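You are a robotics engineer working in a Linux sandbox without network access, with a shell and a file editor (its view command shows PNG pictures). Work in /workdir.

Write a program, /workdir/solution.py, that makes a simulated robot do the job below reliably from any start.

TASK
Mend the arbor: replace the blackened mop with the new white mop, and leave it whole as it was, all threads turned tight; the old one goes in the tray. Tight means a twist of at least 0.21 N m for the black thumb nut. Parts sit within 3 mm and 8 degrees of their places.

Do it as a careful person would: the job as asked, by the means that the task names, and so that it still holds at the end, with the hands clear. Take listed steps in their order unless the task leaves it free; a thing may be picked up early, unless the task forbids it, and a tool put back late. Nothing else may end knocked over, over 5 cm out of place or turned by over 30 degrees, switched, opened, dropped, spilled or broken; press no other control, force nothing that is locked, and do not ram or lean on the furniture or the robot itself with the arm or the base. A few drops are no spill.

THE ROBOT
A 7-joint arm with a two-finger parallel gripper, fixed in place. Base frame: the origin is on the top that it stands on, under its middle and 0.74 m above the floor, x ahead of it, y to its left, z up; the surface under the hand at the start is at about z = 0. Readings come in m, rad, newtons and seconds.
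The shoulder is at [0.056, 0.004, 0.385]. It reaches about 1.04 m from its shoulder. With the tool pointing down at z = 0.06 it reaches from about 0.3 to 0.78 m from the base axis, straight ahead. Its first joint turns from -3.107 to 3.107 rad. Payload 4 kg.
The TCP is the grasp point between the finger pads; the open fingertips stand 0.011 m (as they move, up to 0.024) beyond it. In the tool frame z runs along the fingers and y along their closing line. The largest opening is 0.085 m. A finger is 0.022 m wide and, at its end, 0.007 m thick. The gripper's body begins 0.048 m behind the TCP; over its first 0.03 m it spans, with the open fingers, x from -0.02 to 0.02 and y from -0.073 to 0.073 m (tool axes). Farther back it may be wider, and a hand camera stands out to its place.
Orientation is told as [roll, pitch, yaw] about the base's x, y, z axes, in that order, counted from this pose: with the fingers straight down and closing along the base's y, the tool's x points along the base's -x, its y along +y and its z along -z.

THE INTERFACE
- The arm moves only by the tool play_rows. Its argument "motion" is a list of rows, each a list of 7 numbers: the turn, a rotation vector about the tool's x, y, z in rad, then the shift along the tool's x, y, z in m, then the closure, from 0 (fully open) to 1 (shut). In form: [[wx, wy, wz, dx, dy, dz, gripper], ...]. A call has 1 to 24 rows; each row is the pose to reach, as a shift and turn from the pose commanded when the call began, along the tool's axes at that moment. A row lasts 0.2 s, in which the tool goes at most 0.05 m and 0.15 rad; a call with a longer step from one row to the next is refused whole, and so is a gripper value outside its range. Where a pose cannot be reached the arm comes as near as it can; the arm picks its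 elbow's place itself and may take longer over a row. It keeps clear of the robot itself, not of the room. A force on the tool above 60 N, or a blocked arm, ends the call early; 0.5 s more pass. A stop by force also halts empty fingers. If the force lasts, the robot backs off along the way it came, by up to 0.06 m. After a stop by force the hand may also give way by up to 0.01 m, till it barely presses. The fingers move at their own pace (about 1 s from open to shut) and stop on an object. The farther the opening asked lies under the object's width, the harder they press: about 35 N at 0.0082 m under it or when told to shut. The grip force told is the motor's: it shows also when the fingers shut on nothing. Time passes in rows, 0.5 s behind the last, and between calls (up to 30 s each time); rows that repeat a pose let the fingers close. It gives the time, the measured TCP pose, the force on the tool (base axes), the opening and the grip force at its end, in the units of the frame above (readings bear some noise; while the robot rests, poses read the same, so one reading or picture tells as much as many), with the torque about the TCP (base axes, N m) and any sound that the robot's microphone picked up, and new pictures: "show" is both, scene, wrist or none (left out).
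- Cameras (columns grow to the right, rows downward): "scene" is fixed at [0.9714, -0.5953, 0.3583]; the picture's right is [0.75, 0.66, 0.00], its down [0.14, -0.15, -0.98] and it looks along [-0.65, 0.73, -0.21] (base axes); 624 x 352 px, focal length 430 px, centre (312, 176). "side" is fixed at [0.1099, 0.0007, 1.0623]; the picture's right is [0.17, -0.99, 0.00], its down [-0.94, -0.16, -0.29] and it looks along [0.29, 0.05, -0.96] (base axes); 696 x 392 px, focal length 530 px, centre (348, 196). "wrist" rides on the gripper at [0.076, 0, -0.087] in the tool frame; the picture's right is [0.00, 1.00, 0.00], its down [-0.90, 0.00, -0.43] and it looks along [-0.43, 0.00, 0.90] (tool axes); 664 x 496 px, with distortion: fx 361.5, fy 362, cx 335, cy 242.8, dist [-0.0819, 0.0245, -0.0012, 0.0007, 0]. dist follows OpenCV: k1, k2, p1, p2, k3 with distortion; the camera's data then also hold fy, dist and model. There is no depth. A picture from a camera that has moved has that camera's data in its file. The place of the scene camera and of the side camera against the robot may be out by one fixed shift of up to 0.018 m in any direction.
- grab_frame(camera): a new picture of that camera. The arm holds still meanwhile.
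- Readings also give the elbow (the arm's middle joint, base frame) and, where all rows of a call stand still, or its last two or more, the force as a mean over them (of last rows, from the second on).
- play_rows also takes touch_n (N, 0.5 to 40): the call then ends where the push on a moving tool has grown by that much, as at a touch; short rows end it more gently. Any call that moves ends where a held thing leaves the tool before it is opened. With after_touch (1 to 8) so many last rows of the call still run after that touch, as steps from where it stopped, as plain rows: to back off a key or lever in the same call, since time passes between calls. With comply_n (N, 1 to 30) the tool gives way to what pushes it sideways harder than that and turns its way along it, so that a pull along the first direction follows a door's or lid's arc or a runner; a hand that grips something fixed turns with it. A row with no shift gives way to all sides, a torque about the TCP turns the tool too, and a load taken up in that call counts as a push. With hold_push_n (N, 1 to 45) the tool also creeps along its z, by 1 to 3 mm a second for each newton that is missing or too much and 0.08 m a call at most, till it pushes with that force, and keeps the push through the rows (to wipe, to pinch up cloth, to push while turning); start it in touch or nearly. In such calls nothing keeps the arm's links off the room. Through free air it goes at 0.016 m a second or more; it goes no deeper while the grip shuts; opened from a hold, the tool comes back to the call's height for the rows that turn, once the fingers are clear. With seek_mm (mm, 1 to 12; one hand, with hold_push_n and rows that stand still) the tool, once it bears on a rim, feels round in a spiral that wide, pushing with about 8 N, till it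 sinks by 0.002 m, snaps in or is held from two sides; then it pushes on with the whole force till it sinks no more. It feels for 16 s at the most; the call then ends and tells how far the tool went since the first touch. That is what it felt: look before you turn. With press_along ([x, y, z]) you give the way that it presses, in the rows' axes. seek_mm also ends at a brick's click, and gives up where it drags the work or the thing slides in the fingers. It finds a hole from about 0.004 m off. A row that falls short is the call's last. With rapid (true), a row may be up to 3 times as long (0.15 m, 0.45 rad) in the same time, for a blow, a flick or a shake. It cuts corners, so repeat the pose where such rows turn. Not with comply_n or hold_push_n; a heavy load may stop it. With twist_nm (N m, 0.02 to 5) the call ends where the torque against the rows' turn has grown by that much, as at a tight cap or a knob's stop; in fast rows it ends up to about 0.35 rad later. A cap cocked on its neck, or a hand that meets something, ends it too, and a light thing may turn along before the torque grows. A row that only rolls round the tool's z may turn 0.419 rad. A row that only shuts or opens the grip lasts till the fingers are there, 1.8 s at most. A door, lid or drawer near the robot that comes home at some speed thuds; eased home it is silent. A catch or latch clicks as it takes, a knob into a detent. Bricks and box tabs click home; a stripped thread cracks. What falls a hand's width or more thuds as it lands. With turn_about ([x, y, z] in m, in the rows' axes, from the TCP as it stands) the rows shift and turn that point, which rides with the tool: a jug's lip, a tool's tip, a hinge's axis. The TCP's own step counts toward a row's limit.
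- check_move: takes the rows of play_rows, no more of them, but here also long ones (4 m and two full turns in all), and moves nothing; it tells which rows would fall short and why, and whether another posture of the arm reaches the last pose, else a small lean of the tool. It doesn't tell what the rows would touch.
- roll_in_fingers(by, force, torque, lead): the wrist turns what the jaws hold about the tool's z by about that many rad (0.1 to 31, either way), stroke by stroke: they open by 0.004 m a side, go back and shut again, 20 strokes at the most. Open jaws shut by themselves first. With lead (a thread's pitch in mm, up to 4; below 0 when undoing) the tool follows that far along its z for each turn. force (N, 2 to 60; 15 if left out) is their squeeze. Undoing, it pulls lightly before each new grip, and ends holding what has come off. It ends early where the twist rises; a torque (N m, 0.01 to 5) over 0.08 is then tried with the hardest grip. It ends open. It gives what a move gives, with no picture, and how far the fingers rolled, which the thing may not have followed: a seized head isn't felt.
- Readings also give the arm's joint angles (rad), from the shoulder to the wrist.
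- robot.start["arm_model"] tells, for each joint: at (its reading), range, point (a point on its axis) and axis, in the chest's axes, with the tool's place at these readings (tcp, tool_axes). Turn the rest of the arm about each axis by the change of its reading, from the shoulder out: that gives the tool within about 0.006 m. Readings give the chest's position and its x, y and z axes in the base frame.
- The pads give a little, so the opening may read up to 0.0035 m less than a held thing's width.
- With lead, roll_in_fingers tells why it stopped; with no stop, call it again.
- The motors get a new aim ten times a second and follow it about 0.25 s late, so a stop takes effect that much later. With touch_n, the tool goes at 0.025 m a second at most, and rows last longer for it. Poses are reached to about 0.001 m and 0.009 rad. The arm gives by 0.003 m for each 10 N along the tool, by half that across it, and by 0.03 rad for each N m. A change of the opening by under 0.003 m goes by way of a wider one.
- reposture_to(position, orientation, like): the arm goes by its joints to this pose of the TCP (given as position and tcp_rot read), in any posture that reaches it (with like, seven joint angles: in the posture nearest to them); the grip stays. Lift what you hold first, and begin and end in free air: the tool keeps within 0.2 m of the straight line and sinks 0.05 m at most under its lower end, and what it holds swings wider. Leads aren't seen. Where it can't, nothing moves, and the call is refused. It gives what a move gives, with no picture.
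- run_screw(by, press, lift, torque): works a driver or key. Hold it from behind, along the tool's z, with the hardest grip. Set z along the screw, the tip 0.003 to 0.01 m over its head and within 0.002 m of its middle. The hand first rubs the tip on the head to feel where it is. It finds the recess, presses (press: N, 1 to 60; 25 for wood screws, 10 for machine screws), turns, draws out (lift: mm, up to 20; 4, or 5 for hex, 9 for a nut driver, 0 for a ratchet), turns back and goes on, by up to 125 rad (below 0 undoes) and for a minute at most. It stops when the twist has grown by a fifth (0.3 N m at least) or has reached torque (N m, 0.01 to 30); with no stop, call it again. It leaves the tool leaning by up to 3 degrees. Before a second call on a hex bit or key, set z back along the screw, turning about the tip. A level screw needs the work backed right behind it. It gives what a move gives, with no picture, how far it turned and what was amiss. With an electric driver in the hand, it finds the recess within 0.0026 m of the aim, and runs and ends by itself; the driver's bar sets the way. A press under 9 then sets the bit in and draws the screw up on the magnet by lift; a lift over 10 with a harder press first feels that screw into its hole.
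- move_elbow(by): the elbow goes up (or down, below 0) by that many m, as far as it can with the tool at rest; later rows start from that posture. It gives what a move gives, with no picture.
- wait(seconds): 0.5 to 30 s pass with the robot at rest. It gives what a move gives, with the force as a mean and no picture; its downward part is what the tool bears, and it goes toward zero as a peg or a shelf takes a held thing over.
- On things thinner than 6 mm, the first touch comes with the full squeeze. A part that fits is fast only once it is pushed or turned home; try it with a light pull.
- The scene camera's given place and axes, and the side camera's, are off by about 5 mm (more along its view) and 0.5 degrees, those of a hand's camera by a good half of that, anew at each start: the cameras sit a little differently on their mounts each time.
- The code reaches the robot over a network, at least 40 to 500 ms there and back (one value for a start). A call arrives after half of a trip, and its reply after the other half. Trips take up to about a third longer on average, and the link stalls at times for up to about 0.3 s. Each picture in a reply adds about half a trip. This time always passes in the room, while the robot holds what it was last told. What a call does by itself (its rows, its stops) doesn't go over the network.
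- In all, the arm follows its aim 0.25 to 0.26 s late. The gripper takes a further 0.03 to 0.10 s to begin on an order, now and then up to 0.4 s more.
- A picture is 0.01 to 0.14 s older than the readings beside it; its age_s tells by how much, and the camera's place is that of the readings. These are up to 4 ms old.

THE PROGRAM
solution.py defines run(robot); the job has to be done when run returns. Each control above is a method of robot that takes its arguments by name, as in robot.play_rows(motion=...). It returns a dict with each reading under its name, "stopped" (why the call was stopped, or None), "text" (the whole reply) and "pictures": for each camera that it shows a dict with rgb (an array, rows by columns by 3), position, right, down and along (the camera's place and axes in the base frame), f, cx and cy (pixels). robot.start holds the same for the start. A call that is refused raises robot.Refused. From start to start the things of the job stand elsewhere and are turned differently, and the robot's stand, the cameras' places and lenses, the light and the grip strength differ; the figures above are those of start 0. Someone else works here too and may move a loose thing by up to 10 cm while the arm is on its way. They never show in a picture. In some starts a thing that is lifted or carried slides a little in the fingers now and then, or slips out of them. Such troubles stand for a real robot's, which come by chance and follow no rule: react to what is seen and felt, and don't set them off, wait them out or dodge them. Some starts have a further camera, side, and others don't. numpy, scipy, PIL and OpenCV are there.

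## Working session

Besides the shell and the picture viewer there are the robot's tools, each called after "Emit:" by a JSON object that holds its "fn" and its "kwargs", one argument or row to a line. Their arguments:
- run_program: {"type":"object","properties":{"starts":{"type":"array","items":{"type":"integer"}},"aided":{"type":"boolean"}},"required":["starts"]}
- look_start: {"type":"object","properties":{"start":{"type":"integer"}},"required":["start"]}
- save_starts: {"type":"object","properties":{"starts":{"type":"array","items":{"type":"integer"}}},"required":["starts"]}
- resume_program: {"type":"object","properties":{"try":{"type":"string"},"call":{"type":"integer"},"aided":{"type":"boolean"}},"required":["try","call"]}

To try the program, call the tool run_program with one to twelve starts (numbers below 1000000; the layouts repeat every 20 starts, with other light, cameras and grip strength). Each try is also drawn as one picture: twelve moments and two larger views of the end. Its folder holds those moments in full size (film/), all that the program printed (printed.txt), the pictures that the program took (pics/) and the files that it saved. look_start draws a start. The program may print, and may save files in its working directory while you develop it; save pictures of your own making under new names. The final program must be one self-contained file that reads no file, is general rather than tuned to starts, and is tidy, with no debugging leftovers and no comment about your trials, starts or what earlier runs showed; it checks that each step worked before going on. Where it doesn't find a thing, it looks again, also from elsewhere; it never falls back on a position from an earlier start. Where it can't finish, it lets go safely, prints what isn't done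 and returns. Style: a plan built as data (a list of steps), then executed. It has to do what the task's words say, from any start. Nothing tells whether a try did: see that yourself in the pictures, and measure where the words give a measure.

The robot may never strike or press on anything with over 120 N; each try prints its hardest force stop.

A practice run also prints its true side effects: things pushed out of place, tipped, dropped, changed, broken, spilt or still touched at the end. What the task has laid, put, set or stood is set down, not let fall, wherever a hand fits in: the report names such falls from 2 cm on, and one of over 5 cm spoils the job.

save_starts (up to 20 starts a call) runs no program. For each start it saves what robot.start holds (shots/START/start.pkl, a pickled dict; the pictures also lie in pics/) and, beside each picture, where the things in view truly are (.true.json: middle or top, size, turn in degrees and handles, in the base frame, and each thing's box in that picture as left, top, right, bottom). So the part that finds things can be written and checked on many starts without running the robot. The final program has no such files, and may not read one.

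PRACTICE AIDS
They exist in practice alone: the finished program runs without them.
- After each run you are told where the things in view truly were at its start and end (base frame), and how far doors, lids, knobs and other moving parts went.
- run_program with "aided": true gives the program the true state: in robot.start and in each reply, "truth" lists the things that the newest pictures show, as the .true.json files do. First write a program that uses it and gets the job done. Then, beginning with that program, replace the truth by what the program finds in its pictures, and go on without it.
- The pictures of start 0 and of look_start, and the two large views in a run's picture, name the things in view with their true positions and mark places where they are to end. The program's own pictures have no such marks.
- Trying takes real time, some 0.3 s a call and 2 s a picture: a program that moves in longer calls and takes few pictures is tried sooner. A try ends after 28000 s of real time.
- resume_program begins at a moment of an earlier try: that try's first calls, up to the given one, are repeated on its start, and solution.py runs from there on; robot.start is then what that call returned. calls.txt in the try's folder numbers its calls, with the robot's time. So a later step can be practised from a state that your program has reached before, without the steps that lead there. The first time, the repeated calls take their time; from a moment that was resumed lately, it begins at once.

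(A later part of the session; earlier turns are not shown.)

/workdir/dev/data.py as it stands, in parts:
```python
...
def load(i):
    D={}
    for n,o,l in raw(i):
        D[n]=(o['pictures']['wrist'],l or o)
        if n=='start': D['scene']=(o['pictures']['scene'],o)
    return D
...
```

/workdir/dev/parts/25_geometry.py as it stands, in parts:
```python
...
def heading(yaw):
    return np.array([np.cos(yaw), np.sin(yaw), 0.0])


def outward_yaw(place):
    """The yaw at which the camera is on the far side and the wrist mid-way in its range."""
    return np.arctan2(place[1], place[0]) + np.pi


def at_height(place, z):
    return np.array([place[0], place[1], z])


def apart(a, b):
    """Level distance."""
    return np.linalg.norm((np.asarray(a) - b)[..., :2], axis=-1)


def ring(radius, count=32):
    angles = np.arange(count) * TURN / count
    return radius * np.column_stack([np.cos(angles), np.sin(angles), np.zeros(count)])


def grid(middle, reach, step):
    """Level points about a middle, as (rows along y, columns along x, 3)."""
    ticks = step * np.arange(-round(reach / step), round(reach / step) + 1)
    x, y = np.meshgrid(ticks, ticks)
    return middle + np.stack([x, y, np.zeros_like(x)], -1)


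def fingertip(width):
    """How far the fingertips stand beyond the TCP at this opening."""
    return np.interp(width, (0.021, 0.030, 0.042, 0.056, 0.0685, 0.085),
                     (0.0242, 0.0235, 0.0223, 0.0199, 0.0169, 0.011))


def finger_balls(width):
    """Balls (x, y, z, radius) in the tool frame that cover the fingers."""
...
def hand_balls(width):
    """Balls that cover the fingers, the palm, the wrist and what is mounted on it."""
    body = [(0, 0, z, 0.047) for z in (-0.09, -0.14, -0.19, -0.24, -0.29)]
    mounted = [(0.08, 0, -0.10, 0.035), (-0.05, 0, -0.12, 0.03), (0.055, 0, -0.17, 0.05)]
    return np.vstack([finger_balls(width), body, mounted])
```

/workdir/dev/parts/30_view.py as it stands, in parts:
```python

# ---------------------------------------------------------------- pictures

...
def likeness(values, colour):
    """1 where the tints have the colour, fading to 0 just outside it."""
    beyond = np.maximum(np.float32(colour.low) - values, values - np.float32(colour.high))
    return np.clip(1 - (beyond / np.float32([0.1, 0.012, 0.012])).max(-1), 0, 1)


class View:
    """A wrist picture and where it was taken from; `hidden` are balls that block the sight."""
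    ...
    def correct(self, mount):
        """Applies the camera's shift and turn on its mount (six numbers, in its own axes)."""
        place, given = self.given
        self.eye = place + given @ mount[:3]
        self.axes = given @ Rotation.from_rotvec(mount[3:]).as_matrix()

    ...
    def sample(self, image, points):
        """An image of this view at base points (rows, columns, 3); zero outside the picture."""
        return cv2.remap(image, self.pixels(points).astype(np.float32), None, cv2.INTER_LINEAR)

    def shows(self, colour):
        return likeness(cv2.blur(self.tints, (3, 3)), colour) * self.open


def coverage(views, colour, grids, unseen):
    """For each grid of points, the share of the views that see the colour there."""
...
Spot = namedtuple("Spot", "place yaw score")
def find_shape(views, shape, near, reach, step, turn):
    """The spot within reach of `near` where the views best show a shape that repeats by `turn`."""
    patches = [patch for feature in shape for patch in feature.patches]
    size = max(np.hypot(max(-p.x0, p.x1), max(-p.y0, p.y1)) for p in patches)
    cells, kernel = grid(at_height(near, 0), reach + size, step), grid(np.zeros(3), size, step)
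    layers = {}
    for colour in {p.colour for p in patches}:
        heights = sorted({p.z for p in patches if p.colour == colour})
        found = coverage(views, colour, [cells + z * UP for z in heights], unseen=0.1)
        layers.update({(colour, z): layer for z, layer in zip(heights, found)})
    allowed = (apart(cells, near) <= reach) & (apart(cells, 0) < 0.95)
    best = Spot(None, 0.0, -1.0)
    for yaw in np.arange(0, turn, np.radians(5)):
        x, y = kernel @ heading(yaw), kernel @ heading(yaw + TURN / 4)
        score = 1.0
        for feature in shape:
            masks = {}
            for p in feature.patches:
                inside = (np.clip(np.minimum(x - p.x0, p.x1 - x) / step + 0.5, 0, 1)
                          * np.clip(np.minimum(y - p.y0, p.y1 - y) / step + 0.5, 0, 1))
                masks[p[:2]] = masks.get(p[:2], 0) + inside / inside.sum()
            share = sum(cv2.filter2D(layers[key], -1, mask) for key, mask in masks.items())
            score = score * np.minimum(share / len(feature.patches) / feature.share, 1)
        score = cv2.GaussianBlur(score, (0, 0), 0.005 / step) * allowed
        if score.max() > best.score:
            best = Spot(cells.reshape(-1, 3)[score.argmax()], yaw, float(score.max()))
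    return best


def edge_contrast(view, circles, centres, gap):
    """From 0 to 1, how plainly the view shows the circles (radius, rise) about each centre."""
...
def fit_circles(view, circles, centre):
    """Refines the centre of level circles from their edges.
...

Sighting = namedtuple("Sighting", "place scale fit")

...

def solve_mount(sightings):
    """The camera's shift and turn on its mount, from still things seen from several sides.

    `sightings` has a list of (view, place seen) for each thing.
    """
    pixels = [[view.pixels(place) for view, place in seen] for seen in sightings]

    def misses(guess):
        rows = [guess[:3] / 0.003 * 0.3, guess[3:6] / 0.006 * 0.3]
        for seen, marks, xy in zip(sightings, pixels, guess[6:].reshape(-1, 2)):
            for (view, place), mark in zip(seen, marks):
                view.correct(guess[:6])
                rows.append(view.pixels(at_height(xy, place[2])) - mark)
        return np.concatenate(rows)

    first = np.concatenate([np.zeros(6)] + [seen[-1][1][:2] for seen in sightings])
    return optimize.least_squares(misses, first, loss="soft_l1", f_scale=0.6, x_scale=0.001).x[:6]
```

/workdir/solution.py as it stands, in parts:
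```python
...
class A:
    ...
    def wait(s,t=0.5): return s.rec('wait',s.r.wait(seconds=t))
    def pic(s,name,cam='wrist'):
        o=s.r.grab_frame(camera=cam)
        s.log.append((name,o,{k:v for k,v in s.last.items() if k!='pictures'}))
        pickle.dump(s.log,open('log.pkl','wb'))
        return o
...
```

```bash
cd /workdir && python - <<'EOF'
p='dev/parts/30_view.py'; s=open(p).read()
a=s.index('Sighting = namedtuple'); b=s.index('def solve_mount')
s=s[:a]+'''Sighting = namedtuple("Sighting", "place scale quality")


def find_part(view, part, near, reach, more=()):
    """A part lying flat within reach of `near` and at its height, or None.

    `more` are further circles (radius, rise) that go with it.
    """
    circles = [(radius, 0.0) for radius in part.edges] + list(more)
    step = 0.001 if reach < 0.03 else 0.002
    face = np.float32(abs(apart(grid(np.zeros(3), part.face, step), 0) - part.face) < 0.6 * step)
    cells = grid(near, reach + part.face, step)
    coloured = view.sample(likeness(view.tints, part.colour) * view.open, cells)
    share = cv2.filter2D(coloured, -1, face / face.sum())
    likely = (share > 0.4) & (apart(cells, near) <= reach)
    if not likely.any():
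        return None
    centres, share = cells[likely], share[likely]
    contrast = np.concatenate([edge_contrast(view, circles, some, step)
                               for some in np.array_split(centres, len(centres) // 4000 + 1)])
    best = np.argmax(contrast * np.sqrt(share))
    place, scale, fit = fit_circles(view, circles, centres[best])
    quality = float(contrast[best] * fit)
    DBG('part', part.name, place, contrast[best], share[best], scale, fit)  # DEV
    return Sighting(place, scale, quality) if quality > 0.33 and abs(scale) < 0.09 else None


def stack_top(stack):
    return STACK_FOOT + sum(part.height for part in stack)


def find_stack(view, stack, rise, near, reach):
    """The top part of a stack, `rise` above its seat: by itself, the part under it and the spindle."""
    top, z = stack[-1], stack_top(stack) + rise
    more = [(SPINDLE_TIP, SPINDLE_TOP - z)] if z < SPINDLE_TOP else []
    if stack[-2].radius > top.radius + 0.005:
        more.append((stack[-2].edges[0], -top.height))
    return find_part(view, top, at_height(near, z), reach, more)


'''+s[b:]
s=s.replace("""            best = Spot(cells.reshape(-1, 3)[score.argmax()], yaw, float(score.max()))
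    return best
""","""            best = Spot(cells.reshape(-1, 3)[score.argmax()], yaw, float(score.max()))
    DBG('shape', len(shape), best.place, best.yaw, best.score)  # DEV
    return best
""")
open(p,'w').write(s)
EOF
cat > dev/parts/40_arm.py <<'EOF'


# ---------------------------------------------------------------- the arm

class Trouble(Exception):
    """Something didn't go as planned; the step may be tried again."""


def between(start, goal, step, turn_step=0.14):
    """The poses along the straight way from one pose to another, without the first."""
    a, b = np.hstack(start), np.hstack(goal)
    count = int(np.ceil(max(np.linalg.norm((b - a)[:3]) / step,
                            np.linalg.norm((b - a)[3:]) / turn_step, 1)))
    return [Pose(x[:3], x[3], x[4]) for x in np.linspace(a, b, count + 1)[1:]]


class Arm:
    """Moves the arm in poses of the base frame.

    Rows count from the pose last commanded, so that pose is kept here. The arm ends a little
    off it after a fast move and close to it after a slow one.
    """

    def __init__(self, robot):
        self.robot, self.reading = robot, robot.start
        self.closure = 0.0
        self.pose = Pose(self.place, self.reading["tcp_rot"][2], 0.0)
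        self.adrift = True

    @property
    def place(self):
        return np.array(self.reading["position"])

    @property
    def axes(self):
        return Rotation.from_euler("xyz", self.reading["tcp_rot"]).as_matrix() @ axes(0.0)

    @property
    def width(self):
        return self.reading["width"]

    def picture(self):
        return self.robot.grab_frame(camera="wrist")["pictures"]["wrist"]

    def rows(self, poses):
        back, rows, turn = axes(self.pose.yaw, self.pose.lean).T, [], np.zeros(3)
        for pose in poses:
            short = Rotation.from_matrix(back @ axes(pose.yaw, pose.lean)).as_rotvec()
            long = short * (1 - TURN / max(np.linalg.norm(short), 1e-9))
            turn = short if np.linalg.norm(short - turn) <= np.linalg.norm(long - turn) + 1e-6 else long
            rows.append(np.hstack([turn, back @ (pose.place - self.pose.place), self.closure]).tolist())
        return rows

    def reaches(self, poses):
        """Whether the arm can go through these poses from where it is."""
        way = [self.pose]
        for pose in poses:
            way += between(way[-1], pose, 0.3, 1.0)
        return "every row is in reach" in self.robot.check_move(motion=self.rows(way[1:25]))["text"]

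    def move(self, goal, step=0.04, turn_step=0.14, **limit):
        """Goes straight to a pose. Returns True if the limit given (touch_n, twist_nm) ended it."""
        poses = between(self.pose, goal, step, turn_step)
        for first in range(0, len(poses), 24):
            some = poses[first:first + 24]
            self.reading = self.robot.play_rows(motion=self.rows(some), **limit)
            why = self.reading["stopped"] or ("out of reach" in self.reading["text"] and "out of reach")
            if not why:
                self.pose = some[-1]
            elif "touch_n" in limit and "row's line" in self.reading["text"]:
                line = some[-1].place - self.pose.place
                gone = (self.place - self.pose.place) @ line / (line @ line)
                self.pose = self.pose._replace(place=self.pose.place + gone * line)
                return True
            else:
                self.adopt_reading([self.pose] + some)
                if "twist_nm" in limit and "torque grew" in why:
                    return True
                raise Trouble(f"the arm {why}")
        return False

    def adopt_reading(self, way):
        """After a stop somewhere on this way, the measured pose counts as commanded."""
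        pose = min(way, key=lambda p: np.linalg.norm(axes(p.yaw, p.lean) - self.axes))
        off = (self.reading["tcp_rot"][2] - pose.yaw + np.pi) % TURN - np.pi
        self.pose, self.adrift = Pose(self.place, pose.yaw + off, pose.lean), True

    def lift_to(self, z, step=0.04, **limit):
        return self.move(self.pose._replace(place=at_height(self.pose.place, z)), step, **limit)

    def feel_to(self, z, newtons):
        """Goes slowly up or down. Returns True if it met something on the way."""
        return self.lift_to(z, 0.005, touch_n=newtons)

    def screw(self, axis, angle, turn_step=0.4, **limit):
        """Turns about an upright axis and follows the thread: a positive angle undoes."""
        z = self.pose.place[2] + PITCH * angle / TURN
        return self.move(Pose(at_height(axis, z), self.pose.yaw + angle, 0.0), 1.0, turn_step, **limit)

    def seek(self):
        """Feels round for the hole of a held part that bears on the spindle, and pushes it on."""
        self.reading = self.robot.play_rows(motion=self.rows([self.pose] * 3), hold_push_n=6, seek_mm=4)
        self.adopt_reading([self.pose])

    def set_fingers(self, width):
        self.closure = float(np.clip((0.0852 - width) / 0.0855, 0, 1))
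        self.reading = self.robot.play_rows(motion=self.rows([self.pose]))

    def rest(self):
        self.reading = self.robot.wait(seconds=0.5)

    def reposture(self, pose, like=None):
        """Goes to a pose by the joints, which also makes the commanded pose known exactly."""
        azimuth = outward_yaw(pose.place) - np.pi
        like = like or [azimuth, 0.6, 0.0, 1.1, 0.0, 1.4, pose.yaw - outward_yaw(pose.place)]
        self.reading = self.robot.reposture_to(
            position=pose.place.tolist(), like=[float(angle) for angle in like],
            orientation=[0.0, float(pose.lean), float((pose.yaw + np.pi) % TURN - np.pi)])
        self.pose, self.adrift = pose, False
        if self.reading["stopped"]:
            self.adopt_reading([pose])
            raise Trouble(f"the arm {self.reading['stopped']}")

    def anchor(self):
        """In free air, makes the commanded pose known again after a stop."""
        if self.adrift:
            self.reposture(self.pose, like=list(self.reading["joint angles"]))

    def raise_elbow(self):
        """Brings the elbow back over the arm if turning the hand has swung it aside."""
        side = heading(outward_yaw(self.pose.place) + TURN / 4)
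        if abs(side @ self.reading["elbow"]) > 0.09:
            self.reading = self.robot.move_elbow(by=0.2)
EOF
cat > dev/parts/50_bench.py <<'EOF'


# ---------------------------------------------------------------- what is known of the bench

def box_points(spot, half, z):
    x, y = np.meshgrid(np.linspace(-half[0], half[0], 15), np.linspace(-half[1], half[1], 15))
    return (at_height(spot.place, z) + np.outer(x, heading(spot.yaw))
            + np.outer(y, heading(spot.yaw + TURN / 4)))


def leaflet_points(spot):
    """The leaflet's board and the strut behind it."""
    along, back = heading(spot.yaw), heading(spot.yaw + TURN / 4)
    half, depth = LEAFLET_HALF
    peak = LEAFLET_SLOPE * LEAFLET_TOP - depth
    return np.array([spot.place + x * along + y * back + z * UP
                     for x in np.linspace(-half, half, 29) for z in np.linspace(0, LEAFLET_TOP, 19)
                     for y in (LEAFLET_SLOPE * z - depth, depth + (peak - depth) * z / LEAFLET_TOP)])


class Bench:
    """Where the things were last seen."""

    def __init__(self):
        self.arbor = self.tray = self.leaflet = None
        self.stack = list(STACK)
        self.nut_rise = 0.0
        self.lying = {}
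        self.overview = []

    @property
    def rise(self):
        """How far the top part of the stack is above its seat."""
        return self.nut_rise if self.stack[-1] is NUT else 0.0

    @property
    def top(self):
        return at_height(self.arbor.place, stack_top(self.stack) + self.rise)

    def in_tray(self, place, margin=0.0):
        d = place - self.tray.place
        return max(abs(d @ heading(self.tray.yaw + k * TURN / 4)) for k in (0, 1)) < TRAY_HALF[0] - margin

    def stack_balls(self):
        """Balls (x, y, z, radius) that cover what is on the spindle."""
        return np.array([[*self.arbor.place[:2], z, 0.028]
                         for z in np.arange(0.06, stack_top(self.stack), 0.015)])

    def solids(self, without=()):
        """Points on everything that the hand must keep off."""
        clouds = {part: np.vstack([place + ring(part.radius, 16), place])
                  for part, place in self.lying.items()}
        clouds["arbor"] = np.vstack(
            [box_points(self.arbor, BLOCK_HALF, BLOCK_TOP)]
            + [at_height(self.arbor.place, z) + ring(0.028, 16)
               for z in np.arange(0.04, stack_top(self.stack) + 0.005, 0.01)]
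            + [[at_height(self.arbor.place, z)] for z in np.linspace(0.09, SPINDLE_TOP, 9)])
        if self.tray:
            clouds["tray"] = box_points(self.tray, TRAY_HALF, TRAY_RIM)
        if self.leaflet:
            clouds["leaflet"] = leaflet_points(self.leaflet)
        return cKDTree(np.vstack([[-UP]] + [c for name, c in clouds.items() if name not in without]))

    def parking_place(self):
        """A place on bare table near the arbor with room for the hand."""
        step = 0.005
        cells = grid(at_height(self.arbor.place, 0), 0.36, step)
        bare = ndimage.median_filter(next(coverage(self.overview, GREY, [cells], 0.0)), 3) > 0.55
        room = np.minimum(ndimage.distance_transform_edt(np.pad(bare, 1))[1:-1, 1:-1] * step,
                          self.solids().query(cells + 0.02 * UP)[0])
        headroom = self.solids().query(cells + 0.13 * UP)[0]
        lack = (np.maximum(0.07 - room, 0) + np.maximum(0.12 - headroom, 0)
                + np.maximum(abs(apart(cells, 0) - 0.53) - 0.14, 0))
        cost = np.where(room > 0.04, apart(cells, self.arbor.place) + 8 * lack, np.inf)
        if not np.isfinite(cost.min()):
            raise Trouble("no free place was seen on the table")
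        return cells.reshape(-1, 3)[cost.argmin()]


def clearance(solids, poses, width):
    """The least gap between the hand, in any of these poses, and the solids."""
    balls = hand_balls(width)
    centres = np.array([pose.place + balls[:, :3] @ axes(pose.yaw, pose.lean).T for pose in poses])
    return float((solids.query(centres)[0] - balls[:, 3]).min())
EOF
cat > dev/parts/60_job.py <<'EOF'


# ---------------------------------------------------------------- the job

SURVEY_HEIGHT = 0.42
HOVER = 0.21                # a held part passes over the spindle at this height of the TCP
LOW_LOOK = 0.09
LOOK_BACK = 0.045           # the hand stands back so far to see past what it holds
DEEP_LEAN = 0.6             # keeps the palm off the spindle while the fingers reach the old mop
LOWEST_ON_SPINDLE = 0.1175  # the upright palm meets the spindle at this height of the TCP
RUNNING_TWIST, FINAL_TWIST, PROOF_TWIST, STUCK_TWIST = 0.17, 0.36, 0.30, 0.7
TRIES = 6

# lean: of the hand; offset: from the TCP to the part's place, in the tool's axes;
# scale: how large the part looked when it was taken.
Grasp = namedtuple("Grasp", "part lean offset scale")


def planned_grasp(part):
    if part is OLD_MOP:
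        return Grasp(part, DEEP_LEAN, axes(0.0, DEEP_LEAN).T @ [-0.003, 0.0, -0.0083], 0.0)
    return Grasp(part, 0.0, np.array([0.0, 0.0, fingertip(2 * part.radius) - part.bite]), 0.0)


def pose_for(grasp, place, yaw):
    """The pose in which this grasp has its part at the place."""
    return Pose(place - axes(yaw, grasp.lean) @ grasp.offset, yaw, grasp.lean)


def look_pose(pose, z, back=LOOK_BACK):
    return pose._replace(place=at_height(pose.place + back * heading(pose.yaw), z))


class Job:
    """The steps of the plan and the skills that they are made of."""

    def __init__(self, robot):
        self.arm, self.bench = Arm(robot), Bench()
        self.mount = np.zeros(6)
        self.held = None
        self.lost = {}

    # ---- moving and looking

    def look(self, picture=None, mask_held=True, mask_stack=False):
        balls = finger_balls(self.arm.width)
        if self.held and mask_held:
            part = self.held.part
            middle = self.held.offset - self.arm.axes[2] * part.height / 2
            balls = np.vstack([balls, [*middle, np.hypot(part.radius, part.height / 2)]])
        balls[:, :3] = self.arm.place + balls[:, :3] @ self.arm.axes.T
        if mask_stack:
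            balls = np.vstack([balls, self.bench.stack_balls()])
        return View(picture or self.arm.picture(), self.mount, balls)

    def check_held(self):
        if self.held and abs(self.arm.width - 2 * self.held.part.radius) > 0.004:
            raise Trouble(f"the {self.held.part.name} isn't between the fingers")

    def travel(self, goal):
        """Goes up, across at a height that clears everything, and down."""
        arm, solids = self.arm, self.bench.solids()
        for z in (HOVER, 0.28, 0.36):
            start, end = (p._replace(place=at_height(p.place, max(z, p.place[2]))) for p in (arm.pose, goal))
            ends = min(clearance(solids, [pose], arm.width) for pose in (start, end))
            if clearance(solids, between(start, end, 0.02), arm.width) > min(ends - 0.003, 0.025):
                break
        for pose in (start, end, goal):
            if np.abs(np.hstack(pose) - np.hstack(arm.pose)).max() > 1e-4:
                arm.move(pose)
                self.check_held()
            if pose is start:
                arm.anchor()

    def choose_yaw(self, grasp, place, without, back=LOOK_BACK):
        """The yaw for working at a place: clear of the other things, in reach, little turned."""
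        solids, width = self.bench.solids(without), 2 * grasp.part.radius + 0.02
        options = []
        for turn in np.linspace(-2.4, 2.4, 17):
            pose = pose_for(grasp, place, outward_yaw(place) + turn)
            way = [look_pose(pose, HOVER, back), look_pose(pose, HOVER, 0.0), pose]
            low = look_pose(pose, max(LOW_LOOK, pose.place[2]))
            gap = clearance(solids, way + [low] + between(way[1], pose, 0.02), width)
            options.append((0.003 * abs(turn) - min(gap, 0.03), pose.yaw, way))
        for _, yaw, way in sorted(options, key=lambda option: option[0]):
            if self.arm.reaches([look_pose(self.arm.pose, max(HOVER, self.arm.pose.place[2]), 0.0)] + way):
                return yaw
        raise Trouble(f"the place for the {grasp.part.name} is out of reach")

    def nut_sweep(self):
        """The lowest and highest yaw between which the hand can turn round the nut."""
        top, solids = self.bench.top, self.bench.solids(without=["arbor"])
        yaws = outward_yaw(top) + np.linspace(-2.25, 2.25, 31)
        gaps = np.array([clearance(solids, [Pose(top + 0.012 * UP, yaw, 0.0)], 0.045) for yaw in yaws])
        runs = ndimage.label(gaps >= min(0.015, np.median(gaps)))[0]
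        longest = yaws[runs == np.bincount(runs)[1:].argmax() + 1]
        return longest[0], longest[-1]

    # ---- finding things

    def views_round(self, place):
        """Three views from high above a place, with the hand turned between them."""
        over = at_height(np.clip(apart(place, 0), 0.4, 0.58) * heading(outward_yaw(place) - np.pi),
                         SURVEY_HEIGHT)
        views = []
        for turn in (0.0, -2.0, 2.0):
            self.travel(Pose(over, outward_yaw(over) + turn, 0.0))
            if not turn:
                self.arm.raise_elbow()
            views.append(self.look())
        return views

    def find_arbor(self):
        """Finds the arbor roughly, from where the hand starts or from along the table."""
        picture = self.arm.robot.start["pictures"].get("wrist")
        ahead = outward_yaw(self.arm.place) - np.pi
        for azimuth in (None, ahead, 0.3, 1.0, -0.5, 1.7, -1.2):
            if azimuth is not None:
                self.arm.reposture(Pose(at_height(0.55 * heading(azimuth), SURVEY_HEIGHT), azimuth + np.pi, 0.0))
            view = self.look(picture if azimuth is None else None)
            spot = find_shape([view], ARBOR_SHAPE, self.arm.place, 0.7, 0.007, np.pi)
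            if spot.score > 0.25:
                self.bench.arbor = spot
                over = np.clip(apart(spot.place, 0), 0.4, 0.58) * heading(outward_yaw(spot.place) - np.pi)
                self.arm.reposture(Pose(at_height(over, SURVEY_HEIGHT), outward_yaw(over), 0.0))
                return
        raise Trouble("the arbor wasn't found")

    def survey(self):
        """Finds the arbor, the tray, the leaflet and every loose part; looks further afield if it must."""
        bench, views = self.bench, []
        centre, wanted = bench.arbor.place, [*bench.lying, *self.lost]
        for aside in (np.zeros(3), *ring(0.25, 4)):
            views += self.views_round(centre + aside)
            arbor = find_shape(views, BLOCK_SHAPE, bench.arbor.place, 0.16, 0.004, np.pi)
            tray = find_shape(views, TRAY_SHAPE, centre, 0.6, 0.006, TURN / 4)
            if arbor.score > 0.33:
                bench.arbor = arbor
            if tray.score > 0.4:
                bench.tray = tray
            wanted = [part for part in wanted if not self.spot_part(views, part)]
            if arbor.score > 0.33 and tray.score > 0.4 and not wanted:
                break
        else:
            raise Trouble("not everything was found on the table")
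        if not bench.overview:
            leaflet = find_shape(views, LEAFLET_SHAPE, centre, 0.7, 0.01, TURN)
            bench.leaflet = leaflet if leaflet.score > 0.12 else None
        bench.overview = views

    def spot_part(self, views, part):
        """Looks for a loose part in the views, first near where it was last known to be."""
        bench = self.bench
        near = at_height({**bench.lying, **self.lost}[part], part.height)
        for reach in (0.14, 0.55):
            seen = [s for s in (find_part(view, part, near, reach) for view in views) if s]
            seen = [s for s in seen if apart(s.place, bench.arbor.place) > 0.05]
            if seen:
                place = max(seen, key=lambda s: s.quality).place
                bench.lying[part] = place + TRAY_FLOOR * UP * bool(bench.tray and bench.in_tray(place))
                self.lost.pop(part, None)
                return True
        return False

    def see_stack(self, yaw):
        """Looks at the spindle from close by and notes where it is. Returns the picture."""
        bench = self.bench
        for _ in range(3):
            self.travel(look_pose(Pose(bench.top, yaw, 0.0), HOVER))
            picture = self.arm.picture()
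            view = self.look(picture)
            seen = find_stack(view, bench.stack, bench.rise, bench.top, 0.02)
            if seen:
                bench.arbor = bench.arbor._replace(place=at_height(seen.place, 0))
                return picture
            block = find_shape([view], BLOCK_SHAPE, bench.top, 0.14, 0.004, np.pi)
            if block.score < 0.2 or apart(block.place, bench.top) < 0.015:
                break
            bench.arbor = block
        raise Trouble(f"the {bench.stack[-1].name} wasn't seen on the spindle")

    def see_lying(self, part, yaw):
        """Looks at a loose part from close by and notes where it is."""
        bench = self.bench
        pose = look_pose(Pose(bench.lying[part], yaw, 0.0), LOW_LOOK, 0.03)
        if apart(pose.place, self.arm.pose.place) < 0.05:
            self.arm.lift_to(LOW_LOOK, 0.02)
            self.arm.move(pose, 0.02)
        else:
            self.travel(pose)
        seen = find_part(self.look(mask_stack=True), part, bench.lying[part], 0.02)
        if not seen:
            raise Trouble(f"the {part.name} isn't where it was")
        bench.lying[part] = seen.place

    def see_tray(self, yaw, lean):
        bench = self.bench
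        self.travel(look_pose(Pose(bench.tray.place, yaw, lean), HOVER, 0.12))
        view = self.look()
        tray = find_shape([view], TRAY_SHAPE, bench.tray.place, 0.04, 0.002, TURN / 4)
        if tray.score < 0.5:
            raise Trouble("the tray isn't where it was")
        bench.tray = tray
        return view

    def see_held(self, picture):
        """Where the part sits in the fingers, as a sighting in the base frame."""
        view = self.look(picture, mask_held=False)
        seen = find_part(view, self.held.part, self.arm.place + self.arm.axes @ self.held.offset, 0.012)
        if not seen:
            raise Trouble(f"the {self.held.part.name} doesn't sit square in the fingers")
        return view, seen

    # ---- taking

    def close_on(self, part, place, yaw):
        """Comes down over a part with open fingers and grips it."""
        arm, grasp = self.arm, planned_grasp(part)
        pose = pose_for(grasp, place, yaw)
        arm.move(look_pose(pose, arm.pose.place[2], 0.0), 0.012)
        if arm.pose.place[2] > place[2] + 0.06:
            arm.lift_to(place[2] + 0.06, 0.012, touch_n=8)
        if arm.feel_to(pose.place[2], 8) and arm.place[2] > pose.place[2] + 0.002:
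            raise Trouble(f"the fingers met something above the {part.name}")
        self.grip(part)
        return grasp

    def grip(self, part):
        self.arm.set_fingers(2 * part.radius - 0.012)
        if abs(self.arm.width - 2 * part.radius) > 0.004:
            raise Trouble(f"the fingers didn't close on the {part.name}")

    def open_for(self, part):
        self.arm.closure = float((0.0852 - 2 * part.radius - 0.018) / 0.0855)

    def take_from_spindle(self, part):
        arm, bench = self.arm, self.bench
        yaw = self.choose_yaw(planned_grasp(part), bench.top, without=["arbor"])
        self.open_for(part)
        self.see_stack(yaw)
        self.held = self.close_on(part, bench.top, yaw)
        bench.stack.pop()
        if arm.feel_to(HOVER, 12):
            raise Trouble(f"the {part.name} caught on the spindle")
        self.check_held()

    def take_from_table(self, part):
        arm, bench = self.arm, self.bench
        yaw = self.choose_yaw(planned_grasp(part), bench.lying[part], without=[part])
        self.open_for(part)
        self.see_lying(part, yaw)
        self.held = self.close_on(part, bench.lying[part], yaw)
        del bench.lying[part]
        _, seen = self.see_held(arm.picture())
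        self.held = self.held._replace(offset=arm.axes.T @ (seen.place - arm.place), scale=seen.scale)

    # ---- putting

    def let_go(self, gap=0.012):
        self.arm.set_fingers(2 * self.held.part.radius + gap)
        self.held = None

    def lower_onto(self, place, yaw):
        """Sets the held part's lower face down at a place, by touch."""
        arm, part = self.arm, self.held.part
        pose = pose_for(self.held, place + part.height * UP, yaw)
        arm.move(look_pose(pose, arm.pose.place[2], 0.0), 0.02)
        arm.lift_to(pose.place[2] + 0.035, 0.025)
        touched = arm.feel_to(pose.place[2] - 0.008, 3)
        self.check_held()
        if not touched or arm.place[2] > pose.place[2] + 0.008:
            raise Trouble(f"the {part.name} didn't come to rest at the right height")

    def put_on_table(self):
        bench, part = self.bench, self.held.part
        place = bench.parking_place()
        yaw = self.choose_yaw(self.held, place + part.height * UP, without=[])
        self.travel(look_pose(pose_for(self.held, place, yaw), LOW_LOOK))
        round_it = np.stack([place + ring(r) for r in np.linspace(0.005, part.radius + 0.015, 5)])
        if next(coverage([self.look()], GREY, [round_it], 1.0)).mean() < 0.6:
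            raise Trouble("something lies at the place chosen on the table")
        self.lower_onto(place, yaw)
        self.let_go()
        bench.lying[part] = place + part.height * UP
        self.see_lying(part, yaw)

    def put_in_tray(self):
        bench, part, lean = self.bench, self.held.part, self.held.lean
        floor = at_height(bench.tray.place, TRAY_FLOOR)
        yaw = self.choose_yaw(self.held, floor + part.height * UP, without=["tray"], back=0.12)
        self.see_tray(yaw, lean)
        floor = at_height(bench.tray.place, TRAY_FLOOR)
        self.lower_onto(floor, yaw)
        round_it = np.stack([floor + ring(r) for r in (0.040, 0.046)])
        view = self.look()
        if view.sample(view.shows(RED), round_it).sum() < 0.5 * view.sample(view.open, round_it).sum():
            raise Trouble("the tray isn't under the hand")
        self.let_go(0.010)
        bench.lying[part] = floor + part.height * UP
        self.arm.lift_to(LOW_LOOK, 0.012)
        seen = find_part(self.see_tray(yaw, lean), part, bench.lying[part], 0.028)
        if not seen:
            raise Trouble(f"the {part.name} wasn't seen in the tray")
        bench.lying[part] = seen.place

    def put_on_spindle(self):
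        arm, bench, part = self.arm, self.bench, self.held.part
        seat = stack_top(bench.stack) + part.height + (PITCH * THREAD_TURNS if part is NUT else 0.0)
        yaw = self.choose_yaw(self.held, at_height(bench.top, max(seat, 0.12)), without=["arbor"])
        view, seen = self.see_held(self.see_stack(yaw))
        place = view.eye + (seen.place - view.eye) * (1 + self.held.scale) / (1 + seen.scale)
        grasp = self.held._replace(offset=arm.axes.T @ (place - arm.place))
        DBG('hold', self.held.offset * 1e3, grasp.offset * 1e3)  # DEV
        pose = pose_for(grasp, at_height(bench.top, seat), yaw)
        home = max(pose.place[2], LOWEST_ON_SPINDLE)
        arm.move(look_pose(pose, HOVER, 0.0), 0.006)
        touched = arm.feel_to(home - 0.005, 5)
        if touched and arm.place[2] > home + 0.003:
            arm.seek()
        self.check_held()
        if not touched or arm.place[2] > home + 0.003:
            raise Trouble(f"the {part.name} didn't go home on the spindle")
        self.let_go()
        bench.stack.append(part)
        bench.nut_rise = PITCH * THREAD_TURNS
        arm.lift_to(HOVER, 0.02)
        self.see_stack(yaw)

    # ---- the steps of the plan

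    def look_round(self):
        """Finds all things, and from several looks at the nut learns how the camera sits."""
        bench = self.bench
        self.find_arbor()
        self.lost[NEW_MOP] = bench.arbor.place
        self.survey()
        low, high = self.nut_sweep()
        views = list(bench.overview)
        for yaw in (high, (low + high) / 2, low):
            views.append(self.look(self.see_stack(yaw)))
            if low < yaw < high:
                self.arm.raise_elbow()
        for _ in range(2):
            nut = [(view, find_stack(view, STACK, 0.0, bench.top, 0.015)) for view in views]
            mop = [(view, find_part(view, NEW_MOP, bench.lying[NEW_MOP], 0.015)) for view in views]
            seen = [[(view, s.place) for view, s in each if s] for each in (nut, mop)]
            self.mount = solve_mount([each for each in seen if len(each) > 1])
            for view in views:
                view.correct(self.mount)
        DBG('mount', self.mount * 1e3, [len(each) for each in seen], np.ptp([p for _, p in seen[0]], axis=0) * 1e3)  # DEV
        if len(seen[0]) < 4 or np.ptp([place for _, place in seen[0]], axis=0).max() > 0.003:
            raise Trouble("the looks at the nut don't agree")

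    def unscrew(self):
        """Undoes the nut stroke by stroke and lifts it off."""
        arm, bench = self.arm, self.bench
        if NUT not in bench.stack:
            return
        low, high = self.nut_sweep()
        self.open_for(NUT)
        self.see_stack(low)
        grasp, axis = self.close_on(NUT, bench.top, low), bench.top
        angle = (THREAD_TURNS + 0.35 - bench.nut_rise / PITCH) * TURN
        strokes = int(np.ceil(angle / (high - low)))
        for done in range(1, strokes + 8):
            turn = angle / strokes if done <= strokes else high - low
            if arm.screw(axis, turn, twist_nm=STUCK_TWIST):
                raise Trouble("the nut is stuck")
            bench.nut_rise = min(bench.nut_rise + PITCH * turn / TURN, PITCH * THREAD_TURNS)
            if done >= strokes:
                z = arm.pose.place[2]
                if not arm.feel_to(z + 0.006, 6):
                    break
                arm.lift_to(z, 0.002)
            self.swing_open(axis, low)
        else:
            raise Trouble("the nut doesn't come off")
        self.held = grasp
        bench.stack.pop()
        arm.feel_to(HOVER, 12)
        self.check_held()

    def swing_open(self, axis, yaw):
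        """Lets the nut go, turns the hand round it and takes it again."""
        self.arm.set_fingers(2 * NUT.radius + 0.011)
        self.arm.move(Pose(at_height(axis, self.arm.pose.place[2]), yaw, 0.0), 1.0, 0.4)
        self.grip(NUT)

    def carry(self, part, to):
        """Brings a part, from wherever it is, to the table, the tray or the spindle."""
        bench = self.bench
        on_spindle = bench.stack[-1] is part and len(bench.stack) > 2
        if self.held is None:
            if part in bench.lying and to == ("tray" if bench.in_tray(bench.lying[part]) else "table"):
                return
            if part in bench.lying:
                self.take_from_table(part)
            elif on_spindle and to == "spindle":
                self.see_stack(self.choose_yaw(planned_grasp(part), bench.top + 0.03 * UP, ["arbor"]))
                return
            else:
                self.take_from_spindle(part)
        {"table": self.put_on_table, "tray": self.put_in_tray, "spindle": self.put_on_spindle}[to]()

    def tighten(self):
        """Runs the nut down stroke by stroke, turns it tight and tries it once more."""
        arm, bench = self.arm, self.bench
        low, high = self.nut_sweep()
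        self.open_for(NUT)
        self.see_stack(high)
        self.close_on(NUT, bench.top, high)
        axis, lowest = bench.top, pose_for(planned_grasp(NUT), stack_top(bench.stack) * UP, 0.0).place[2]
        arm.lift_to(arm.pose.place[2] - 0.0007)
        for _ in range(int((THREAD_TURNS + 4) * TURN / (high - low))):
            z, seated = arm.pose.place[2], arm.screw(axis, low - arm.pose.yaw, twist_nm=RUNNING_TWIST)
            bench.nut_rise = max(bench.nut_rise + arm.pose.place[2] - z, 0.0)
            if seated:
                if arm.pose.yaw < low + 1.2:
                    self.swing_open(axis, low + 1.2)
                if (arm.screw(axis, -1.0, 0.03, twist_nm=FINAL_TWIST)
                        and arm.screw(axis, -0.15, 0.02, twist_nm=PROOF_TWIST)):
                    break
            arm.set_fingers(2 * NUT.radius + 0.011)
            arm.move(Pose(at_height(axis, max(arm.pose.place[2], lowest)), high, 0.0), 1.0, 0.4)
            self.grip(NUT)
        else:
            raise Trouble("the nut doesn't come tight")
        arm.set_fingers(2 * NUT.radius + 0.014)
        arm.lift_to(HOVER, 0.02)
        DBG('tight', bench.nut_rise)  # DEV
        bench.nut_rise = 0.0
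        self.see_stack(outward_yaw(axis))

    def stand_clear(self):
        """Checks from above that the old mop is still in the tray."""
        self.survey()
        self.carry(OLD_MOP, "tray")
        self.travel(look_pose(self.arm.pose, SURVEY_HEIGHT, 0.0))

    # ---- after trouble

    def recover(self):
        """Frees the hand, finds out what became of a held part and looks at everything again."""
        arm, bench = self.arm, self.bench
        arm.rest()
        dropped = None
        if self.held and abs(arm.width - 2 * self.held.part.radius) > 0.004:
            dropped, self.held = self.held.part, None
        if not self.held:
            arm.set_fingers(min(arm.width + 0.012, 0.085))
        if arm.pose.place[2] < HOVER:
            arm.feel_to(HOVER, 25)
        if dropped:
            self.lost[dropped] = arm.place
            if apart(arm.place, bench.arbor.place) < 0.02:
                self.open_for(dropped)
                yaw = outward_yaw(bench.top)
                self.travel(look_pose(Pose(bench.top, yaw, 0.0), HOVER))
                rise = PITCH * THREAD_TURNS if dropped is NUT else 0.0
                if find_stack(self.look(), bench.stack + [dropped], rise, bench.top, 0.01):
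                    bench.stack.append(dropped)
                    bench.nut_rise = rise
                    del self.lost[dropped]
                    return
        if bench.overview:
            self.survey()

    def give_up(self):
        """Sets down what is held and leaves the hand clear of everything."""
        for action in (lambda: self.held and self.put_on_table(), self.recover):
            try:
                action()
            except (Trouble, self.arm.robot.Refused) as trouble:
                print(f"While letting go: {trouble}")
EOF
cat > dev/parts/70_plan.py <<'EOF'


# ---------------------------------------------------------------- the plan

PLAN = [
    ("find the things", Job.look_round),
    ("unscrew the nut", Job.unscrew),
    ("lay the nut aside", Job.carry, NUT, "table"),
    ("lay the flange aside", Job.carry, FLANGE, "table"),
    ("lay the red mop aside", Job.carry, RED_MOP, "table"),
    ("lay the spacer aside", Job.carry, SPACER, "table"),
    ("put the blackened mop in the tray", Job.carry, OLD_MOP, "tray"),
    ("put the white mop on", Job.carry, NEW_MOP, "spindle"),
    ("put the spacer back", Job.carry, SPACER, "spindle"),
    ("put the red mop back", Job.carry, RED_MOP, "spindle"),
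    ("put the flange back", Job.carry, FLANGE, "spindle"),
    ("put the nut back", Job.carry, NUT, "spindle"),
    ("tighten the nut", Job.tighten),
    ("stand clear", Job.stand_clear),
]


def attempt(job, name, action, *arguments):
    """Does one step, recovering from trouble between tries. Returns whether it worked."""
    for tried in range(TRIES):
        try:
            if tried:
                job.recover()
            action(job, *arguments)
            return True
        except (Trouble, job.arm.robot.Refused) as trouble:
            print(f"{name}: {trouble}")
    return False


def run(robot):
    job = Job(robot)
    for number, step in enumerate(PLAN):
        DBG('STEP', step[0])  # DEV
        if not attempt(job, *step):
            job.give_up()
            print("Not done: " + "; ".join(name for name, *_ in PLAN[number:]))
            return
    print("Done: the white mop is on, the nut is tight and the blackened mop is in the tray.")
EOF
cat > dev/devtail.py <<'EOF'


# ---- dev logging
import pickle, time, builtins, traceback
LOG, LINES = [], []
def fmt(x):
    if isinstance(x, np.ndarray): return np.array2string(x, precision=4 if abs(x).max() < 1 else 2, suppress_small=True, separator=',').replace(' ', '')
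    if isinstance(x, (float, np.floating)): return '%.3f' % x
    return str(x)
def DBG(*a):
    LINES.append(' '.join(fmt(x) for x in a)); LOG.append(('dbg', a))
def print(*a):
    DBG('PRINT', *a); builtins.print(*a)
class Spy:
    def __init__(s, r):
        s.r = r; s.start = r.start; s.Refused = r.Refused; s.n = 0; s.last = r.start
        LOG.append(('start', {}, r.start))
    def __getattr__(s, name):
        def f(**kw):
            s.n += 1
            try: o = getattr(s.r, name)(**kw)
            except s.Refused as e:
                LINES.append('%d %s REFUSED %s' % (s.n, name, e)); raise
            LOG.append((name, kw, o))
            k = {a: b for a, b in kw.items() if a not in ('motion', 'like', 'position', 'orientation', 'camera')}
            if 'position' in o:
                s.last = o
                extra = [l for l in o['text'].split('\n') if 'sound' in l or 'heard' in l or 'reach' in l]
                LINES.append('%d %.1f %s%s n%d p%s y%.2f q7 %.1f ez %.2f F%s M%.2f w%.4f %s %s' % (s.n, o['time'], name[:4], k or '', len(kw.get('motion', [])), fmt(np.array(o['position'])), o['tcp_rot'][2], o['joint angles'][6], o['elbow'][2], o['wrist_force'], o['moment'][2], o['width'], (o['stopped'] or '')[:150], extra or ''))
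            elif name == 'grab_frame':
                LINES.append('%d pic[%d] %s' % (s.n, len(LOG) - 1, ' '.join('%s%s/%s' % (t['name'].split()[-2][:3] + t['name'].split()[-1][:3], t['centre'], t['tilt']) for t in o.get('truth', []) if 'centre' in t and ' ' in t['name'] and t['name'] not in ('yellow sisal mop', 'arbor leaflet') and not (t['name'] in ('steel flange', 'brass spacer') and .045 < t['centre'][2] < .08)).replace(', ', ',')))
            elif 'every row' not in o['text']: LINES.append('%d check %s' % (s.n, o['text'][:80].replace('\n', ' ')))
            return o
        return f
_run = run
def run(robot):
    t = time.time()
    try: _run(Spy(robot))
    except Exception: DBG('CRASH', traceback.format_exc()); raise
    finally:
        open('trace.txt', 'w').write('\n'.join(LINES) + '\n'); pickle.dump(LOG, open('log.pkl', 'wb'))
        builtins.print('real %.0f s' % (time.time() - t))
EOF
cat > dev/build.sh <<'EOF'
#!/bin/bash
# usage: dev/build.sh dev|final
cd /workdir
if [ "$1" = final ]; then cat dev/parts/*.py | grep -v '# DEV$' > solution.py; else cat dev/parts/*.py dev/devtail.py > solution.py; fi
python -m py_compile solution.py && wc -l solution.py
EOF
chmod +x dev/build.sh; dev/build.sh dev; python -c "
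import pickle
L=pickle.load(open('runs/011_start0/log.pkl','rb'))
print([l['text'][-260:] for n,o,l in L if l['stopped']][:1])"; python -m pyflakes solution.py 2>/dev/null | head; df -h /workdir | tail -1
```

```text
1117 solution.py
["4.189]\nchest position: [0.0002, 0.0001, 0.3847]\nchest axes: [[1.0, 0.0, 0.0], [0.0, 1.0, 0.0], [0.0, 0.0, 1.0]]\nstopped in row 3: the force on the tool changed by as much as was asked; the commanded pose now lies on the row's line, as far along as the tool got"]
/dev/vda        252G  2.0G   80G   3% /
```

```bash
cd /workdir && ls dev dev/parts runs && wc -l dev/parts/* && cat dev/build.sh dev/devtail.py
```

```text
dev:
base.py
build.sh
data.py
devtail.py
mont.py
parts
probe1.py
probe2.py
probe3.py
probe4.py
true.pkl
vis.py

dev/parts:
10_head.py
20_things.py
25_geometry.py
30_view.py
40_arm.py
50_bench.py
60_job.py
70_plan.py

runs:
002_start0
003_start0
004_start0
005_start0
006_start0
007_start0
007_start1
007_start19
007_start6
007_start7
008_start20
008_start21
008_start22
008_start23
008_start24
008_start25
008_start26
008_start27
008_start28
008_start29
009_start30
009_start31
009_start32
009_start33
009_start34
009_start35
009_start36
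009_start37
009_start38
009_start39
010_start18
011_start0
012_start0
013_start0
014_start0
015_start0
   15 dev/parts/10_head.py
   62 dev/parts/20_things.py
   62 dev/parts/25_geometry.py
  201 dev/parts/30_view.py
  133 dev/parts/40_arm.py
   84 dev/parts/50_bench.py
  474 dev/parts/60_job.py
   44 dev/parts/70_plan.py
 1075 total
#!/bin/bash
# usage: dev/build.sh dev|final
cd /workdir
if [ "$1" = final ]; then cat dev/parts/*.py | grep -v '# DEV$' > solution.py; else cat dev/parts/*.py dev/devtail.py > solution.py; fi
python -m py_compile solution.py && wc -l solution.py


# ---- dev logging
import pickle, time, builtins, traceback
LOG, LINES = [], []
def fmt(x):
    if isinstance(x, np.ndarray): return np.array2string(x, precision=4 if abs(x).max() < 1 else 2, suppress_small=True, separator=',').replace(' ', '')
    if isinstance(x, (float, np.floating)): return '%.3f' % x
    return str(x)
def DBG(*a):
    LINES.append(' '.join(fmt(x) for x in a)); LOG.append(('dbg', a))
def print(*a):
    DBG('PRINT', *a); builtins.print(*a)
class Spy:
    def __init__(s, r):
        s.r = r; s.start = r.start; s.Refused = r.Refused; s.n = 0; s.last = r.start
        LOG.append(('start', {}, r.start))
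    def __getattr__(s, name):
        def f(**kw):
            s.n += 1
            try: o = getattr(s.r, name)(**kw)
            except s.Refused as e:
                LINES.append('%d %s REFUSED %s' % (s.n, name, e)); raise
            LOG.append((name, kw, o))
            k = {a: b for a, b in kw.items() if a not in ('motion', 'like', 'position', 'orientation', 'camera')}
            if 'position' in o:
                s.last = o
                extra = [l for l in o['text'].split('\n') if 'sound' in l or 'heard' in l or 'reach' in l]
                LINES.append('%d %.1f %s%s n%d p%s y%.2f q7 %.1f ez %.2f F%s M%.2f w%.4f %s %s' % (s.n, o['time'], name[:4], k or '', len(kw.get('motion', [])), fmt(np.array(o['position'])), o['tcp_rot'][2], o['joint angles'][6], o['elbow'][2], o['wrist_force'], o['moment'][2], o['width'], (o['stopped'] or '')[:150], extra or ''))
            elif name == 'grab_frame':
                LINES.append('%d pic[%d] %s' % (s.n, len(LOG) - 1, ' '.join('%s%s/%s' % (t['name'].split()[-2][:3] + t['name'].split()[-1][:3], t['centre'], t['tilt']) for t in o.get('truth', []) if 'centre' in t and ' ' in t['name'] and t['name'] not in ('yellow sisal mop', 'arbor leaflet') and not (t['name'] in ('steel flange', 'brass spacer') and .045 < t['centre'][2] < .08)).replace(', ', ',')))
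            elif 'every row' not in o['text']: LINES.append('%d check %s' % (s.n, o['text'][:80].replace('\n', ' ')))
            return o
        return f
_run = run
def run(robot):
    t = time.time()
    try: _run(Spy(robot))
    except Exception: DBG('CRASH', traceback.format_exc()); raise
    finally:
        open('trace.txt', 'w').write('\n'.join(LINES) + '\n'); pickle.dump(LOG, open('log.pkl', 'wb'))
        builtins.print('real %.0f s' % (time.time() - t))
```

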